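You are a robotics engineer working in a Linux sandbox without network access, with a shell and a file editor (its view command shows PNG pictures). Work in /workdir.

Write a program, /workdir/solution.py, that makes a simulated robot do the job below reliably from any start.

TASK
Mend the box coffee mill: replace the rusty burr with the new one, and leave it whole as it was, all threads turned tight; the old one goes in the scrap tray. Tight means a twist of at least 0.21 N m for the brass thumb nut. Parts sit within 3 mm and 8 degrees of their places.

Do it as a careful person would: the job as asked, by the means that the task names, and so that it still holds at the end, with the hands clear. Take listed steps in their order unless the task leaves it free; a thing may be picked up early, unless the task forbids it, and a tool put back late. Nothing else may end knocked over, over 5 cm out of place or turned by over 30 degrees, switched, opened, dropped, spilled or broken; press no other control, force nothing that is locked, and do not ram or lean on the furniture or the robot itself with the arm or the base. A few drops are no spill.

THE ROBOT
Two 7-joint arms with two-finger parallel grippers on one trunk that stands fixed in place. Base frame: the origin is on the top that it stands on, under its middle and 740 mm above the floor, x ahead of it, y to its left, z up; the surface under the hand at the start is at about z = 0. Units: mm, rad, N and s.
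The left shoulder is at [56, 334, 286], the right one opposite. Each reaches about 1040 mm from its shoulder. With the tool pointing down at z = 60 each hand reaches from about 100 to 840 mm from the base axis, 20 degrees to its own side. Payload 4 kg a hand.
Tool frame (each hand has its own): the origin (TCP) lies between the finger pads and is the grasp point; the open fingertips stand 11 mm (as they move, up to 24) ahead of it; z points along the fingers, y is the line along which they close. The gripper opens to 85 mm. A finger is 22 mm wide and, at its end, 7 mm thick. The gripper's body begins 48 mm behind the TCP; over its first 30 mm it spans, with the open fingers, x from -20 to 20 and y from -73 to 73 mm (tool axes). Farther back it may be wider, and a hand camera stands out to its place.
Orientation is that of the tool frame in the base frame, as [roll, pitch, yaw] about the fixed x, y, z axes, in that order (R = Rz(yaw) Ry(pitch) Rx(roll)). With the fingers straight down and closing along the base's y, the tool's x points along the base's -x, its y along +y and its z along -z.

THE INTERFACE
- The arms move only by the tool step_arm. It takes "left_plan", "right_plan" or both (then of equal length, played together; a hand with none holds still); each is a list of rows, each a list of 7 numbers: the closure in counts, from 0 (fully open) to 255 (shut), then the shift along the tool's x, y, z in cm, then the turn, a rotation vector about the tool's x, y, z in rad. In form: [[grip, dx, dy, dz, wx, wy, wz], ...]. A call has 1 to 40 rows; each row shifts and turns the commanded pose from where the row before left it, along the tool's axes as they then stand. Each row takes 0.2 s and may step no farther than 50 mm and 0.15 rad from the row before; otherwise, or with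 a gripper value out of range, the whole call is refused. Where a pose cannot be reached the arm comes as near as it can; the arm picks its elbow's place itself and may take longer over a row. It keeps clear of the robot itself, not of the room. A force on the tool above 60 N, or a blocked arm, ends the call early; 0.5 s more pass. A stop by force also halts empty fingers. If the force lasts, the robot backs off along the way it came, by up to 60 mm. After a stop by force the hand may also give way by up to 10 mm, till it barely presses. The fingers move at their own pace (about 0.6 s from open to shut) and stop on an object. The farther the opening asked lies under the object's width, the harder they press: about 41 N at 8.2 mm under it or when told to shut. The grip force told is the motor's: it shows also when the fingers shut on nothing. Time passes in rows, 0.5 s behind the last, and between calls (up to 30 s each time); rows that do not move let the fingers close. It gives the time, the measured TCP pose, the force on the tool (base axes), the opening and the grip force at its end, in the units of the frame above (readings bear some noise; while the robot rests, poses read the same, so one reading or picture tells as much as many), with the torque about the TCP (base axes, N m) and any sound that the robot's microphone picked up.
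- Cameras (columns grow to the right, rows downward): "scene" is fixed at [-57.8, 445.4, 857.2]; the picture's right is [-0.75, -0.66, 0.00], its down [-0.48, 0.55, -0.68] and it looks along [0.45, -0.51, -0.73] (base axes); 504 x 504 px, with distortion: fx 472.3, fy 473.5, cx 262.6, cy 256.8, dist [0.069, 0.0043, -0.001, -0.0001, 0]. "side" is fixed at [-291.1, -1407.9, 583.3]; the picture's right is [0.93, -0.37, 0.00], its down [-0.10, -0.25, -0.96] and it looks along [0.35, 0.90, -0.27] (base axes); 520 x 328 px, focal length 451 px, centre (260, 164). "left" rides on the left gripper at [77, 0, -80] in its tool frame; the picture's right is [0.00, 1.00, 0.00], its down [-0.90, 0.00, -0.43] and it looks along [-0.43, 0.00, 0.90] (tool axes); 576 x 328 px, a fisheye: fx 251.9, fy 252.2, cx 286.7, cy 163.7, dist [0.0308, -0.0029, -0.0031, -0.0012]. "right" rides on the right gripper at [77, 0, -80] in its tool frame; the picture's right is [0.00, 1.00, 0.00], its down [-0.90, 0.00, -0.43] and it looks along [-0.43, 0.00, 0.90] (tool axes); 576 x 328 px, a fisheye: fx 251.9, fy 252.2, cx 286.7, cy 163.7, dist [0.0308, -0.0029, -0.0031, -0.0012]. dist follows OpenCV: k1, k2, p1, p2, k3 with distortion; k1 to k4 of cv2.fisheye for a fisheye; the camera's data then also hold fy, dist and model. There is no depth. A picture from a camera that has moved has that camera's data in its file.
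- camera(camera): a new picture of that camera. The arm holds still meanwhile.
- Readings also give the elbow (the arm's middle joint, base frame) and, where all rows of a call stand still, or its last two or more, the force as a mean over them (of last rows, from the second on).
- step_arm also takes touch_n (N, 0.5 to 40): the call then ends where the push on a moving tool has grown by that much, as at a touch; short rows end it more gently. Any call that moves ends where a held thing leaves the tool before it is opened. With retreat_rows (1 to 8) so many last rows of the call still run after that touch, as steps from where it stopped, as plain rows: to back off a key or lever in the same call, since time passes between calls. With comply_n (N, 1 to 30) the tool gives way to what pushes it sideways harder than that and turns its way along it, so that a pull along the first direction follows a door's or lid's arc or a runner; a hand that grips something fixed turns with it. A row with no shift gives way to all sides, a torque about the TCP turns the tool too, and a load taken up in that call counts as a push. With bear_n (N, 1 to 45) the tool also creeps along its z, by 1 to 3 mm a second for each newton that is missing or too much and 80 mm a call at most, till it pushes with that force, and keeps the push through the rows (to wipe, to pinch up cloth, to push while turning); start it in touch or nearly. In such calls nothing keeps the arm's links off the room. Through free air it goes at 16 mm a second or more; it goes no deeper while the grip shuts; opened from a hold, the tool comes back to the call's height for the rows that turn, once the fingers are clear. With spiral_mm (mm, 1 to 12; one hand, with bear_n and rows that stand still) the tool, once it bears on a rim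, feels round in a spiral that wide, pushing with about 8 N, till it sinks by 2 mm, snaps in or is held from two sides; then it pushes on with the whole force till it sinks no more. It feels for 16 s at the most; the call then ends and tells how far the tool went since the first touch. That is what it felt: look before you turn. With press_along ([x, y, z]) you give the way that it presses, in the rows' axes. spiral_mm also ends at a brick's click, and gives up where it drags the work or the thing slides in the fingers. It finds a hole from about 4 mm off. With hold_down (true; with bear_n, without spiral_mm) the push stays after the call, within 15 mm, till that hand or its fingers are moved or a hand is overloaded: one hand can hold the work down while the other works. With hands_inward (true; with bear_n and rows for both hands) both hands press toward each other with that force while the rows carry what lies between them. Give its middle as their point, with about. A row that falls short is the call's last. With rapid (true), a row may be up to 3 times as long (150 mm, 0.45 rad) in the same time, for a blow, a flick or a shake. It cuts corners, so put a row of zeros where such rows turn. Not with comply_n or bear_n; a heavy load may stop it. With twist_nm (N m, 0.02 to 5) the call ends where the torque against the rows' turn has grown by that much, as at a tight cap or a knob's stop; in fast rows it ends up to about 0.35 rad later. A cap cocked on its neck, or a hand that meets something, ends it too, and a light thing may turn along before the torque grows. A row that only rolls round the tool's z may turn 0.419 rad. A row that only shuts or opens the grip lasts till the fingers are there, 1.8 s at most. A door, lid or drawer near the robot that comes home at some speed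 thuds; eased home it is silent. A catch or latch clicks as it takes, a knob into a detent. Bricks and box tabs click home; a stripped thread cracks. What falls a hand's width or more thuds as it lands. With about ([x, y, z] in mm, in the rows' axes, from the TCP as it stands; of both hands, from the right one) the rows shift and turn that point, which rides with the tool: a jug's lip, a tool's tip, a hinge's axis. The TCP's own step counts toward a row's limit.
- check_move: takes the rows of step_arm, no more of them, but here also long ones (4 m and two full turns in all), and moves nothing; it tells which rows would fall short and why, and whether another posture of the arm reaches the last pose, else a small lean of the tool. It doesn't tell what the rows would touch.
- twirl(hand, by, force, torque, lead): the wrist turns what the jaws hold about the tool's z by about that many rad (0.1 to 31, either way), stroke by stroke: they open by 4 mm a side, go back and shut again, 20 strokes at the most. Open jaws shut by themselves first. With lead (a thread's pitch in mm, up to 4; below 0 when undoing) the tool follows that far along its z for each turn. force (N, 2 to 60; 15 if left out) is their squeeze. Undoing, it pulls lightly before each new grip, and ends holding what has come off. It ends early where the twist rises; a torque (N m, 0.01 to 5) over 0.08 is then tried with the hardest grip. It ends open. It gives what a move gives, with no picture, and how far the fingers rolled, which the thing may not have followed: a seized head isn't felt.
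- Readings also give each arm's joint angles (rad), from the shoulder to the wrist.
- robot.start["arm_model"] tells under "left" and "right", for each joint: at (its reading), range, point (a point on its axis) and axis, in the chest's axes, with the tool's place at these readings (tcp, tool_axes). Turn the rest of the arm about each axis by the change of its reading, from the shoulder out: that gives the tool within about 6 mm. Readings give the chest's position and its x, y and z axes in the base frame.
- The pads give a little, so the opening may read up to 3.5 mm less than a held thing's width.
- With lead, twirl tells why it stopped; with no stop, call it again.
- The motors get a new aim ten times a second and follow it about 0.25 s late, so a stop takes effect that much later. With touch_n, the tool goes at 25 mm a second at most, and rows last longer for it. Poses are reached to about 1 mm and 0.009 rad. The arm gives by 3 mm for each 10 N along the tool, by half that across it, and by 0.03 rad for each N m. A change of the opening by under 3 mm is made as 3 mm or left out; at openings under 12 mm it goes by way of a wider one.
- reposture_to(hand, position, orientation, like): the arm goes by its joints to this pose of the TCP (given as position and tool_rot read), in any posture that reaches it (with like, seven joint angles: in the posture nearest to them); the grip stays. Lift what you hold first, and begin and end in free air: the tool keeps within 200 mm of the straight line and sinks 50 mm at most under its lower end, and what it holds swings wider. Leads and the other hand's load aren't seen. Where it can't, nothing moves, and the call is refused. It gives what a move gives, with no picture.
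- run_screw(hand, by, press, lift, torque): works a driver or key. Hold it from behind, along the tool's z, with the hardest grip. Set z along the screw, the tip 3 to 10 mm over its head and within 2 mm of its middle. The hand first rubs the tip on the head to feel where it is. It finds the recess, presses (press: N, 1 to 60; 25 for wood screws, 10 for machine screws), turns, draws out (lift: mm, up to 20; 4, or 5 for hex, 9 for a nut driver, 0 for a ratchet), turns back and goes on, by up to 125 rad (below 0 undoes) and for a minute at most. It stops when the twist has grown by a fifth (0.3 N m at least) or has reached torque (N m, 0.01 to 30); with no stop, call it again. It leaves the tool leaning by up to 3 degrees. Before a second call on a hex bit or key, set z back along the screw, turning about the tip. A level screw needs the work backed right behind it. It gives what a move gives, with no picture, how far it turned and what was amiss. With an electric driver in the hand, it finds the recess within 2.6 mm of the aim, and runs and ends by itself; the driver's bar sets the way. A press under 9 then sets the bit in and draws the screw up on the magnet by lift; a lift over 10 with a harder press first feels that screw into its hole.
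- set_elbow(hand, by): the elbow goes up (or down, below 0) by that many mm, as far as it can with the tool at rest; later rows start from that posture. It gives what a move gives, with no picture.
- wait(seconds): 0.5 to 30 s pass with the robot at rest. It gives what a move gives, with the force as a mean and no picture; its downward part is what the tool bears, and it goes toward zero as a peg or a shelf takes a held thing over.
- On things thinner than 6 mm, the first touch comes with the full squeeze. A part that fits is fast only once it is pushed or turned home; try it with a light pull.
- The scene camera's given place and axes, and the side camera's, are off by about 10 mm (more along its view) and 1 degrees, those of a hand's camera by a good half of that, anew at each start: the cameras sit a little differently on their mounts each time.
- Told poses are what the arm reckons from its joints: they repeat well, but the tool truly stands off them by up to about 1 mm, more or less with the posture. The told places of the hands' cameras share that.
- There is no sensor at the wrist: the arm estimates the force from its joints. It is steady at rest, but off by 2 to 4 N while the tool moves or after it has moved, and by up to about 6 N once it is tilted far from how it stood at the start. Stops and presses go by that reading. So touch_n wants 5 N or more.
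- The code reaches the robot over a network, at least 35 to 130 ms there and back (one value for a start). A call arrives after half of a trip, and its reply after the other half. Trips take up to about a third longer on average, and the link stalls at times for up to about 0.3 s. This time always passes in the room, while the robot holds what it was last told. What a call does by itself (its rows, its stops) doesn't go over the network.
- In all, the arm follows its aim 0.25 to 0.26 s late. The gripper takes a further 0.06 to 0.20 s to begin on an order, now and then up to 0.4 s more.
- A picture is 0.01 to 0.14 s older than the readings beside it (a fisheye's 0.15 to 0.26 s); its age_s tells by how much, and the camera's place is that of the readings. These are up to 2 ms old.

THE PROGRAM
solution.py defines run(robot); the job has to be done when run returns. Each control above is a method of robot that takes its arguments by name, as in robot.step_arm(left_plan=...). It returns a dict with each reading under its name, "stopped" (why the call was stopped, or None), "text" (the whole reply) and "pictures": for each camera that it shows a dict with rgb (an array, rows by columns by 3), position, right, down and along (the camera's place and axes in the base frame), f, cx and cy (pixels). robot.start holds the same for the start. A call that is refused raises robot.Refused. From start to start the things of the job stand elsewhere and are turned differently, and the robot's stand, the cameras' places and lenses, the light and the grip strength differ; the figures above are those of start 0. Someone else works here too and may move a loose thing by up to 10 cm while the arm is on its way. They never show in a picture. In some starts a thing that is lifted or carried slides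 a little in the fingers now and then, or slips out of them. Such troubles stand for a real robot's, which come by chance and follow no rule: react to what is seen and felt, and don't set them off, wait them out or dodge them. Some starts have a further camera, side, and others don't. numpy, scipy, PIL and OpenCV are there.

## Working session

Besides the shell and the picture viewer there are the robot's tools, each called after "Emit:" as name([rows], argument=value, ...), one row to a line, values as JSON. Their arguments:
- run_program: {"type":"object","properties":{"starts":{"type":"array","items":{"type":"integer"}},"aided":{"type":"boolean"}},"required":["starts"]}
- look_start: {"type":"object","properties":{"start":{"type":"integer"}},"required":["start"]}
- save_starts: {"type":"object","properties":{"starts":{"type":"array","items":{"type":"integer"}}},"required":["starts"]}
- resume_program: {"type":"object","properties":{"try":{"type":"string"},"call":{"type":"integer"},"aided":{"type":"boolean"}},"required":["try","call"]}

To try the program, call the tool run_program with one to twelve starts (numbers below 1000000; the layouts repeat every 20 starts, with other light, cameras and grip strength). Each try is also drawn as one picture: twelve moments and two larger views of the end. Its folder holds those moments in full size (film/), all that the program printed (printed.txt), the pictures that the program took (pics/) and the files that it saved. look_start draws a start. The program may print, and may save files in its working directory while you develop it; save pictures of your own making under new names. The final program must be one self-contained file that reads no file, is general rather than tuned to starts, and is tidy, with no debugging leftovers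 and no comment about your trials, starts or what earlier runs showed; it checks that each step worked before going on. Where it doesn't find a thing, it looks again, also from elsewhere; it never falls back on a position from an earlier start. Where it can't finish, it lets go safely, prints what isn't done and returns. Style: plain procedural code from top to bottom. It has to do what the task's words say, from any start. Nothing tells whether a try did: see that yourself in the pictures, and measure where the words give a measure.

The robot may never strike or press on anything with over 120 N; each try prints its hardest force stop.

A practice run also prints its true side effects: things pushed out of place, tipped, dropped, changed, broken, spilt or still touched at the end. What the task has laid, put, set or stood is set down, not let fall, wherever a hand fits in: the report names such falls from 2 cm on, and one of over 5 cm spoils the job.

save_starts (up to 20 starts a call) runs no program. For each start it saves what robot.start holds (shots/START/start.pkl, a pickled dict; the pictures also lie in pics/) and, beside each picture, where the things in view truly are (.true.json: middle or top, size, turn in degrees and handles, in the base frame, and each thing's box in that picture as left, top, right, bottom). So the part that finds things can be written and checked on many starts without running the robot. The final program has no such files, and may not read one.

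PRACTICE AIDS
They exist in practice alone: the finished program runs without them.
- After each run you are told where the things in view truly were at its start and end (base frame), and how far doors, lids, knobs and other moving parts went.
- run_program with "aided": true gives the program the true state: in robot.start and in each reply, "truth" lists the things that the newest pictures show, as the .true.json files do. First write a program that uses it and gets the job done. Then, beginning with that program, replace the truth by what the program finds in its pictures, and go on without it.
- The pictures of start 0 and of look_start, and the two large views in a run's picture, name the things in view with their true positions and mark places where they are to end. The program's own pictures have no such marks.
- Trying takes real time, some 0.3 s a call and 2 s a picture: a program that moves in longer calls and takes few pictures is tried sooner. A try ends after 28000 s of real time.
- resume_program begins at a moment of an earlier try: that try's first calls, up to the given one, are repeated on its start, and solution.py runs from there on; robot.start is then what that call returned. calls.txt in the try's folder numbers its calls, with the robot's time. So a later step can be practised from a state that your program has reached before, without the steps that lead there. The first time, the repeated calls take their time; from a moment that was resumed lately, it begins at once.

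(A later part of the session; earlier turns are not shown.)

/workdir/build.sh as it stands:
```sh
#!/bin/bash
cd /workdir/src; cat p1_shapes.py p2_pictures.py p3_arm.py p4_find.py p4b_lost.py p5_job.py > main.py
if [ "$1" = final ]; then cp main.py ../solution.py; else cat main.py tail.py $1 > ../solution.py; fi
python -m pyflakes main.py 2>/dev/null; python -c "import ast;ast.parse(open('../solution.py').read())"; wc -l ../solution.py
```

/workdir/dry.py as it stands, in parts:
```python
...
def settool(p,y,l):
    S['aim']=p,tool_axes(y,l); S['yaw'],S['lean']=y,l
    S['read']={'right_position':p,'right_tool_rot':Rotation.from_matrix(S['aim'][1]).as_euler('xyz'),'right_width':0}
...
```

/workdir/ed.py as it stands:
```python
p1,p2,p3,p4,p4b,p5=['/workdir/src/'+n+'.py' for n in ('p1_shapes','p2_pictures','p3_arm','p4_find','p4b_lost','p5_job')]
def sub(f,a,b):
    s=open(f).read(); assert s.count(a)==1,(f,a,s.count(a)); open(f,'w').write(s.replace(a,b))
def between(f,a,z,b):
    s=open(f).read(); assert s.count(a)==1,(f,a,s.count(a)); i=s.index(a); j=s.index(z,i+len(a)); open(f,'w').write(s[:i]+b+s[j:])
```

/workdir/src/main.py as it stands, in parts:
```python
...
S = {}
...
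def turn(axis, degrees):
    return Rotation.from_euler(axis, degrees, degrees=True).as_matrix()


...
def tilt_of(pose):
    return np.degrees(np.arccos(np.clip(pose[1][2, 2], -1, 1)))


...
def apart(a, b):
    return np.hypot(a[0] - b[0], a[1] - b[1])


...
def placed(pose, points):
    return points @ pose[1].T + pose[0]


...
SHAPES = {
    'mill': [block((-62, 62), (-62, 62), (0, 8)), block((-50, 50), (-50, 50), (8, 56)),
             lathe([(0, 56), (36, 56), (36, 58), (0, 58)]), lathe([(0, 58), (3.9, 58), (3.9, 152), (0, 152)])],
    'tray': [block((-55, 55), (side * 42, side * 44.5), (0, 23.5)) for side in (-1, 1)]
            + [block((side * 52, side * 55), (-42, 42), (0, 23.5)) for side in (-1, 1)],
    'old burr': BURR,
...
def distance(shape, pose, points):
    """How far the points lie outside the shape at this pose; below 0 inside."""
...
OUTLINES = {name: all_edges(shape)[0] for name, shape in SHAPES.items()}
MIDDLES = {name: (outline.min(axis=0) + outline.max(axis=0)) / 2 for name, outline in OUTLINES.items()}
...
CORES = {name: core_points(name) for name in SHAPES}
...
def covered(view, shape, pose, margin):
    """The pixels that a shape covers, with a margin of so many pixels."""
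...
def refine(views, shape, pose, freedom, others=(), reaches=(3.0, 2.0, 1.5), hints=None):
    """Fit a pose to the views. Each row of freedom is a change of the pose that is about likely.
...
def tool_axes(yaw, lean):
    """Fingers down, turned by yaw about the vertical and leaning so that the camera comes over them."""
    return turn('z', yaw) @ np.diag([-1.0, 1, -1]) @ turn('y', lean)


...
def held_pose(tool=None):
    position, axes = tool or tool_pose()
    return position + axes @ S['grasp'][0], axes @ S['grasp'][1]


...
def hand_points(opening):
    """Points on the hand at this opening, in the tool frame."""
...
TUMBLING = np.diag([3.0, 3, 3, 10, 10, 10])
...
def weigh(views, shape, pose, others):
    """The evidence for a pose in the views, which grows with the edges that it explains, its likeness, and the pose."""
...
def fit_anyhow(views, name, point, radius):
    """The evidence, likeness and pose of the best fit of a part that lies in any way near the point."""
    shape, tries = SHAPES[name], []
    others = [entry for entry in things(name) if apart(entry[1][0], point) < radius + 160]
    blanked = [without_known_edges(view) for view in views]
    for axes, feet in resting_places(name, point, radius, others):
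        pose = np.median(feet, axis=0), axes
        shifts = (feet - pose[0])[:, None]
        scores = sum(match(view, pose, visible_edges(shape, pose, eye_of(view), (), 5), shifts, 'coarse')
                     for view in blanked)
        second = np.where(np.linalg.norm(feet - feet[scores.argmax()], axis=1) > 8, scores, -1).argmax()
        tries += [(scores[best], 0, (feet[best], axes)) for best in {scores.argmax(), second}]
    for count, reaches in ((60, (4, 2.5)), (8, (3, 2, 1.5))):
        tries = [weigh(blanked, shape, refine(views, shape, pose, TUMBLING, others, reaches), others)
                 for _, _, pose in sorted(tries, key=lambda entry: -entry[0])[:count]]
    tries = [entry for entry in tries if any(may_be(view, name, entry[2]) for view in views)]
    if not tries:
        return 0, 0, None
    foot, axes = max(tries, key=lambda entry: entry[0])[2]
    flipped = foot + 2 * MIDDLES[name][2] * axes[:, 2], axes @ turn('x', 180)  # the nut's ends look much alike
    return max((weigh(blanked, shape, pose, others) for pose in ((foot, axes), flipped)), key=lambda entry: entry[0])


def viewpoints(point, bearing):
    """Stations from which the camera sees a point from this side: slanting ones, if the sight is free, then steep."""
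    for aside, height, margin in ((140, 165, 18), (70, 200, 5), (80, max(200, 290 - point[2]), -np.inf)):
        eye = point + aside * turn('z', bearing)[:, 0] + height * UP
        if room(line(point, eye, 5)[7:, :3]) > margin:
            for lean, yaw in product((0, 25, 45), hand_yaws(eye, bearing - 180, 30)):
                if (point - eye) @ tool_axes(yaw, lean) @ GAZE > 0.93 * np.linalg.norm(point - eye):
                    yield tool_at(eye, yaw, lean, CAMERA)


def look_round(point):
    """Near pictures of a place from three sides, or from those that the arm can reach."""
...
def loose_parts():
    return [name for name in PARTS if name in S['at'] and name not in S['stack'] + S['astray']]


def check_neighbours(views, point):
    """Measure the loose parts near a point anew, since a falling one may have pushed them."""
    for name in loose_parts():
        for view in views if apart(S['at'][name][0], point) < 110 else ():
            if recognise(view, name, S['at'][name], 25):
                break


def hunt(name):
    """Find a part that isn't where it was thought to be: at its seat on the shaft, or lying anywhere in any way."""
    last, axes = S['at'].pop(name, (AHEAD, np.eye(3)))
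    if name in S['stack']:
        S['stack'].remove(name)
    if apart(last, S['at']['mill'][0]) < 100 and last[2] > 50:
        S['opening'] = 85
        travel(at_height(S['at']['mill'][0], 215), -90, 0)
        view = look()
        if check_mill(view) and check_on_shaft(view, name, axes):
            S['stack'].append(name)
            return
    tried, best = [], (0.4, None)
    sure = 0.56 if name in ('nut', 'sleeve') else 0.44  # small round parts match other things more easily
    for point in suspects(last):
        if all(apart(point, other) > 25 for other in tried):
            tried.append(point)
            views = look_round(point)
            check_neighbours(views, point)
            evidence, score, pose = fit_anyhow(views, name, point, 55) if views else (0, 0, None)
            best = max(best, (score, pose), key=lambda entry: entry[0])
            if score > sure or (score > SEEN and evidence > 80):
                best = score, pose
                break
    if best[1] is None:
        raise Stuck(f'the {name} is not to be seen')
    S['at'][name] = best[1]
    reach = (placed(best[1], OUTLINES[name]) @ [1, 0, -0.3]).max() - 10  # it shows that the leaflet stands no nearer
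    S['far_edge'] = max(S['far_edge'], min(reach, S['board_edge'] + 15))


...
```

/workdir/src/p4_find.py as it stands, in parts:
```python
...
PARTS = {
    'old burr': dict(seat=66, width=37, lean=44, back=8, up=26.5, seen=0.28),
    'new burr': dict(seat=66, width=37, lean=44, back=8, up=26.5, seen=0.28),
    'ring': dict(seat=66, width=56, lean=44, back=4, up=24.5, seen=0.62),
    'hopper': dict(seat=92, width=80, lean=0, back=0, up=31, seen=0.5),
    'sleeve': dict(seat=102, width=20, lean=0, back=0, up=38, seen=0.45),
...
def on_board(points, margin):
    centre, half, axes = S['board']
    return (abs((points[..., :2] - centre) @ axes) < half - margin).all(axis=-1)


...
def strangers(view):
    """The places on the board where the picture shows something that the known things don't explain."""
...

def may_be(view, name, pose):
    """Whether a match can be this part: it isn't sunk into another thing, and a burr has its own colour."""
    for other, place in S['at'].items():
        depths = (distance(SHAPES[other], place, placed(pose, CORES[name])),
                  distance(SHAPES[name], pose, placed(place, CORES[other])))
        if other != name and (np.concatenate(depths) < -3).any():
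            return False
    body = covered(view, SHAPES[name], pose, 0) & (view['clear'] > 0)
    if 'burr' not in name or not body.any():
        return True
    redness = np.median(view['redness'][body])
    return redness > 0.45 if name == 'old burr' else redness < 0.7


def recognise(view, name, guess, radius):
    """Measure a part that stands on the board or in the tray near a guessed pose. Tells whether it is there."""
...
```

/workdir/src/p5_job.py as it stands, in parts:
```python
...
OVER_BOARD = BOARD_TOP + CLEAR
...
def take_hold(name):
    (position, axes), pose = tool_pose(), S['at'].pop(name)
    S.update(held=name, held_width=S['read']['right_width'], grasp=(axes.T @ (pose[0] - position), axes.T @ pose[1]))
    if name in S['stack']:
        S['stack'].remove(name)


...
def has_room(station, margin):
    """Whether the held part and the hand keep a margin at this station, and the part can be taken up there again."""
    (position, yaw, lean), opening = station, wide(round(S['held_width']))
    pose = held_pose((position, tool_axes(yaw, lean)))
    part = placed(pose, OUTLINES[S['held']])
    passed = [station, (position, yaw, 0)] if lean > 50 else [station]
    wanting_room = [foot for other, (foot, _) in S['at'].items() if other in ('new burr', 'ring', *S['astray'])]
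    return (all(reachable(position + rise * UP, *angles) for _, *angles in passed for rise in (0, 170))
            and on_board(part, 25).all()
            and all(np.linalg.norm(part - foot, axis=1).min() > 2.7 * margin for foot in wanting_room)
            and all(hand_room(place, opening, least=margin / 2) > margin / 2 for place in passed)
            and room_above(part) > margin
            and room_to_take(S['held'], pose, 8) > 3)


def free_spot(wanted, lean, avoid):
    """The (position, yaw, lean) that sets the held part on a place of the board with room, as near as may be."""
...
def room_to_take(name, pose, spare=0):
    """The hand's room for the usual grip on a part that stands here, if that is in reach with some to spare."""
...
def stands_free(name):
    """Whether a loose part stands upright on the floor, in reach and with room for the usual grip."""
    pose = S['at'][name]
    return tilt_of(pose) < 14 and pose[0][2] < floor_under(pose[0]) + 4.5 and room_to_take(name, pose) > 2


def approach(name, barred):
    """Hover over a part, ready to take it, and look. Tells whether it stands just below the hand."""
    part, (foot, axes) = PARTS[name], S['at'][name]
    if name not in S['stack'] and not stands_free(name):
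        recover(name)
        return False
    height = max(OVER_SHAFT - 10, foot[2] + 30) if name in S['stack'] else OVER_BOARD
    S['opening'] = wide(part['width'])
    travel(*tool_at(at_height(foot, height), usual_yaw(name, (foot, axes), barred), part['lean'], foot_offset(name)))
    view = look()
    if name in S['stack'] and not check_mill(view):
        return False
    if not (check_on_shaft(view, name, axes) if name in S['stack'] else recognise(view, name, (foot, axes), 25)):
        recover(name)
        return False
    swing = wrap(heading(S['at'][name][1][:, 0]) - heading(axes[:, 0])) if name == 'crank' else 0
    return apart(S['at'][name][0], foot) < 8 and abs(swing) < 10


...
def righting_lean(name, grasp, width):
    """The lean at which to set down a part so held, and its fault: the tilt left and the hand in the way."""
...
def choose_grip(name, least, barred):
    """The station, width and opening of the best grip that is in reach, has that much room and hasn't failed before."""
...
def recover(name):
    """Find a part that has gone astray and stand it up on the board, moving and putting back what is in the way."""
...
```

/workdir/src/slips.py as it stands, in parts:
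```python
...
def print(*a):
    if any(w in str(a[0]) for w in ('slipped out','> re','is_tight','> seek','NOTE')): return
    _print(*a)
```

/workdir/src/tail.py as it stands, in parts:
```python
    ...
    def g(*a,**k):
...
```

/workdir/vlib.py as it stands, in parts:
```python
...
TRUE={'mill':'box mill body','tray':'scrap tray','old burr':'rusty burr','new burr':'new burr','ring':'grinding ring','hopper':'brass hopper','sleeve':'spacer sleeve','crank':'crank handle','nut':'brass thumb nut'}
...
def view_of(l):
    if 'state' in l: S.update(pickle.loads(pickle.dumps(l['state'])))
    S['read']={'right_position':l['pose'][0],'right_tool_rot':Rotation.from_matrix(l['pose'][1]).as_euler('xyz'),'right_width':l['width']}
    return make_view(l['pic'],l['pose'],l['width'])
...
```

```bash
cd /workdir && cp -r src bak/src_027 && cat > e.py <<'E'
from ed import *
between(p4b,"    foot, axes = max(tries, key=lambda entry: entry[0])[2]","def viewpoints",'''    best = max(tries, key=lambda entry: entry[0])
    (foot, axes), waist = best[2], 3 if name == 'crank' else MIDDLES[name][2]
    flipped = foot + 2 * waist * axes[:, 2], axes @ turn('x', 180)  # upside down, the outline is much the same
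    refitted = refine(views, shape, flipped, TUMBLING, others, (6, 5, 4, 3, 2, 1.5))
    return max(best, *(weigh(blanked, shape, pose, others) for pose in (flipped, refitted)), key=lambda entry: entry[0])


''')
between(p4b,"def check_neighbours","def hunt(",'''def examine(name, point):
    """The evidence, likeness and pose of a part near a point. In falling it may have pushed its neighbours away."""
    views = look_round(point)
    if not views:
        return 0, 0, None
    doubted = {other: S['at'].pop(other) for other in loose_parts() if apart(S['at'][other][0], point) < 110
               and not any(recognise(view, other, S['at'][other], 25) for view in views)}
    evidence, score, pose = fit_anyhow(views, name, point, 55)
    S['at'].update(doubted)
    if name == 'new burr' and pose:  # it mirrors the board, so its edges are faint
        middle = placed(pose, MIDDLES[name])
        score += 0.1 * any(apart(middle, odd) < 15 for view in views for odd in strangers(view))
    return evidence, score, pose


''')
sub(p4b,"""            views = look_round(point)
            check_neighbours(views, point)
            evidence, score, pose = fit_anyhow(views, name, point, 55) if views else (0, 0, None)
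""","""            evidence, score, pose = examine(name, point)
""")
sub(p4b,"""    S['at'][name] = best[1]
""","""    for other in loose_parts():
        if overlaps(name, best[1], other):
            del S['at'][other]
    S['at'][name] = best[1]
""")
between(p4,"def may_be(","    body = covered(view, SHAPES[name], pose, 0)",'''def overlaps(name, pose, other):
    """Whether a part at this pose would be sunk into another thing."""
    place = S['at'][other]
    depths = (distance(SHAPES[other], place, placed(pose, CORES[name])),
              distance(SHAPES[name], pose, placed(place, CORES[other])))
    return (np.concatenate(depths) < -3).any()


def may_be(view, name, pose):
    """Whether a match can be this part: it isn't sunk into another thing, and a burr has its own colour."""
    if any(overlaps(name, pose, other) for other in S['at'] if other != name):
        return False
''')
sub(p5,"""    part, (foot, axes) = PARTS[name], S['at'][name]
    if name not in S['stack'] and not stands_free(name):
        recover(name)
        return False
""","""    if name not in S['at'] or (name not in S['stack'] and not stands_free(name)):
        recover(name)
        return False
    part, (foot, axes) = PARTS[name], S['at'][name]
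""")
E
python e.py; ./build.sh slips.py; cat > t16.py <<'E'
import vlib
from vlib import *
from dry import settool
def refit(run,idx,name,point,grip=True):
    L=pickle.load(open(f'runs/{run}/log.pkl','rb'))
    vs=[view_of(L[i]) for i in idx]; point=np.array(point,float); t=time.time()
    vlib.look_round=lambda p:vs
    r=examine(name,point); tr=L[idx[-1]]['truth'].get(TRUE[name],{})
    print(run,name,round(r[0]),round(r[1],2),placed(r[2],MIDDLES[name]) if r[2] else None,tilt_of(r[2]) if r[2] else None,'true',tr.get('centre'),tr.get('tilt'),'%.0fs'%(time.time()-t),flush=True)
    if r[2] and grip:
        S['at'][name]=r[2]; t=time.time(); g=choose_grip(name,1.0,[]) or choose_grip(name,-0.8,[]); print('  grip',g,'%.0fs'%(time.time()-t),flush=True)
        if g:
            settool(*g[0]); S['read']['right_width']=g[1]; take_hold(name); l=righting_lean(name,S['grasp'],g[1]); t=time.time()
            print('  lean',l,free_spot(S['yaw'],l[0],[]),'%.0fs'%(time.time()-t),flush=True)
if __name__=='__main__':
  refit('027_start6',(20,21,22),'crank',[265.8,180.2,103])
  refit('027_start26',(28,29,30),'new burr',[425.6,149.3,25])
  refit('027_start26',(38,39,40),'new burr',[391.5,57,25])
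  refit('027_start26',(42,43),'new burr',[450,204,15],False)
  refit('026_start9',(25,26,27),'nut',[266.4,180.8,103])
  refit('026_start2',(55,56,57),'new burr',[378.9,-17.6,25])
E
OMP_NUM_THREADS=1 python t16.py
```

```text
1880 ../solution.py
027_start6 crank 276 0.72 [288.01 154.53 117.88] 152.4753560087287 true [288.0, 155.0, 118.0] 151 58s
  grip ((array([297.94, 118.92, 103.92]), np.float64(-60.0), 0), 20, 34) 2s
  lean (70, np.float64(87.0735095258253)) (array([351.49, -21.62,  26.82]), np.float64(-210.0), 70) 1s
027_start26 new burr 49 0.54 [419.19 150.18  23.15] 117.39411852530705 true [418.0, 150.0, 23.0] 118 11s
  grip ((array([419.19, 150.18,  34.87]), np.float64(-20.0), 0), 36, 50) 1s
  lean (-30, np.float64(88.92377960080255)) (array([394.37,   0.69,  36.26]), np.float64(-50.0), -30) 0s
027_start26 new burr 16 0.44 [391.18  54.98  24.07] 115.59911514816326 true [390.0, 55.0, 23.0] 117 14s
  grip ((array([390.91,  56.48,  36.72]), np.float64(-80.0), -30), 36, 50) 1s
  lean (70, np.float64(23.209832158011956)) (array([170.68, -56.8 ,  23.6 ]), np.float64(-170.0), 70) 1s
027_start26 new burr 24 0.39 [457.62 190.77  18.33] 95.30751339006513 true [390.0, 55.0, 23.0] 117 8s
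026_start9 nut 72 0.71 [280.94 197.33 111.68] 79.37631786006354 true [280.0, 196.0, 113.0] 107 14s
  grip ((array([272.11, 186.8 , 128.19]), np.float64(-130.0), 15), 27, 33) 7s
  lean (-30, np.float64(35.89256708953747)) (array([358.04,  17.83,  44.18]), np.float64(-130.0), -30) 0s
026_start2 new burr 45 0.55 [361.3   -3.16  30.56] 52.14141226405726 true [359.0, -4.0, 29.0] 47 20s
  grip ((array([353.51,   1.34,  42.28]), np.float64(-30.0), 0), 36, 50) 2s
  lean (50, np.float64(4.890468646728282)) (array([272.47, -41.23,  35.15]), np.float64(-30.0), 50) 0s
```

```bash
cd /workdir && cat > e.py <<'E'
from ed import *
sub(p5,"""    pose = held_pose((position, tool_axes(yaw, lean)))
    part = placed(pose, OUTLINES[S['held']])
""","""    tool = position, tool_axes(yaw, lean)
    part, hand = placed(held_pose(tool), OUTLINES[S['held']]), placed(tool, hand_points(opening))
""")
sub(p5,"""            and on_board(part, 25).all()
""","""            and on_board(part, 25).all()
            and (margin < 10 or on_board(hand[hand[:, 2] < OVER_BOARD], -40).all())
""")
sub(p5,"room_to_take(S['held'], pose, 8) > 3)","room_to_take(S['held'], held_pose(tool), 8) > 3)")
E
python e.py; ./build.sh; awk 'length>120{print FILENAME":"FNR":"$0}' src/p*.py; OMP_NUM_THREADS=1 timeout 500 python dry.py | cut -c1-200 | head -5
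```

```text
1844 ../solution.py
0 [315. 130.] nut 135,25 y-28 | cra 45,-140 y-119 | sle 135,-35 y-90 | hop -60,-125 y-90 | rin 0,175 y-60 [] 3s
1 [265. 180.] nut 125,35 y-21 | cra 80,-115 y-119 | sle 125,-25 y-90 | hop -55,-130 y-90 | rin 65,170 y-60 [] 2s
2 [315. 130.] nut 135,25 y-28 | cra 45,-140 y-119 | sle 135,-35 y-90 | hop 105,-185 y-90 | rin 105,-290 y-90 ['crank'] 2s
3 [265. 180.] nut 125,35 y-21 | cra 80,-115 y-119 | sle 125,-25 y-90 | hop 95,-235 y-90 | rin 65,170 y-60 [] 3s
4 [265. 230.] nut 125,-89 y10 | cra 50,-135 y-119 | sle 125,-15 y-90 | hop 95,-180 y-90 | rin -55,-210 y0 ['crank'] 4s
```

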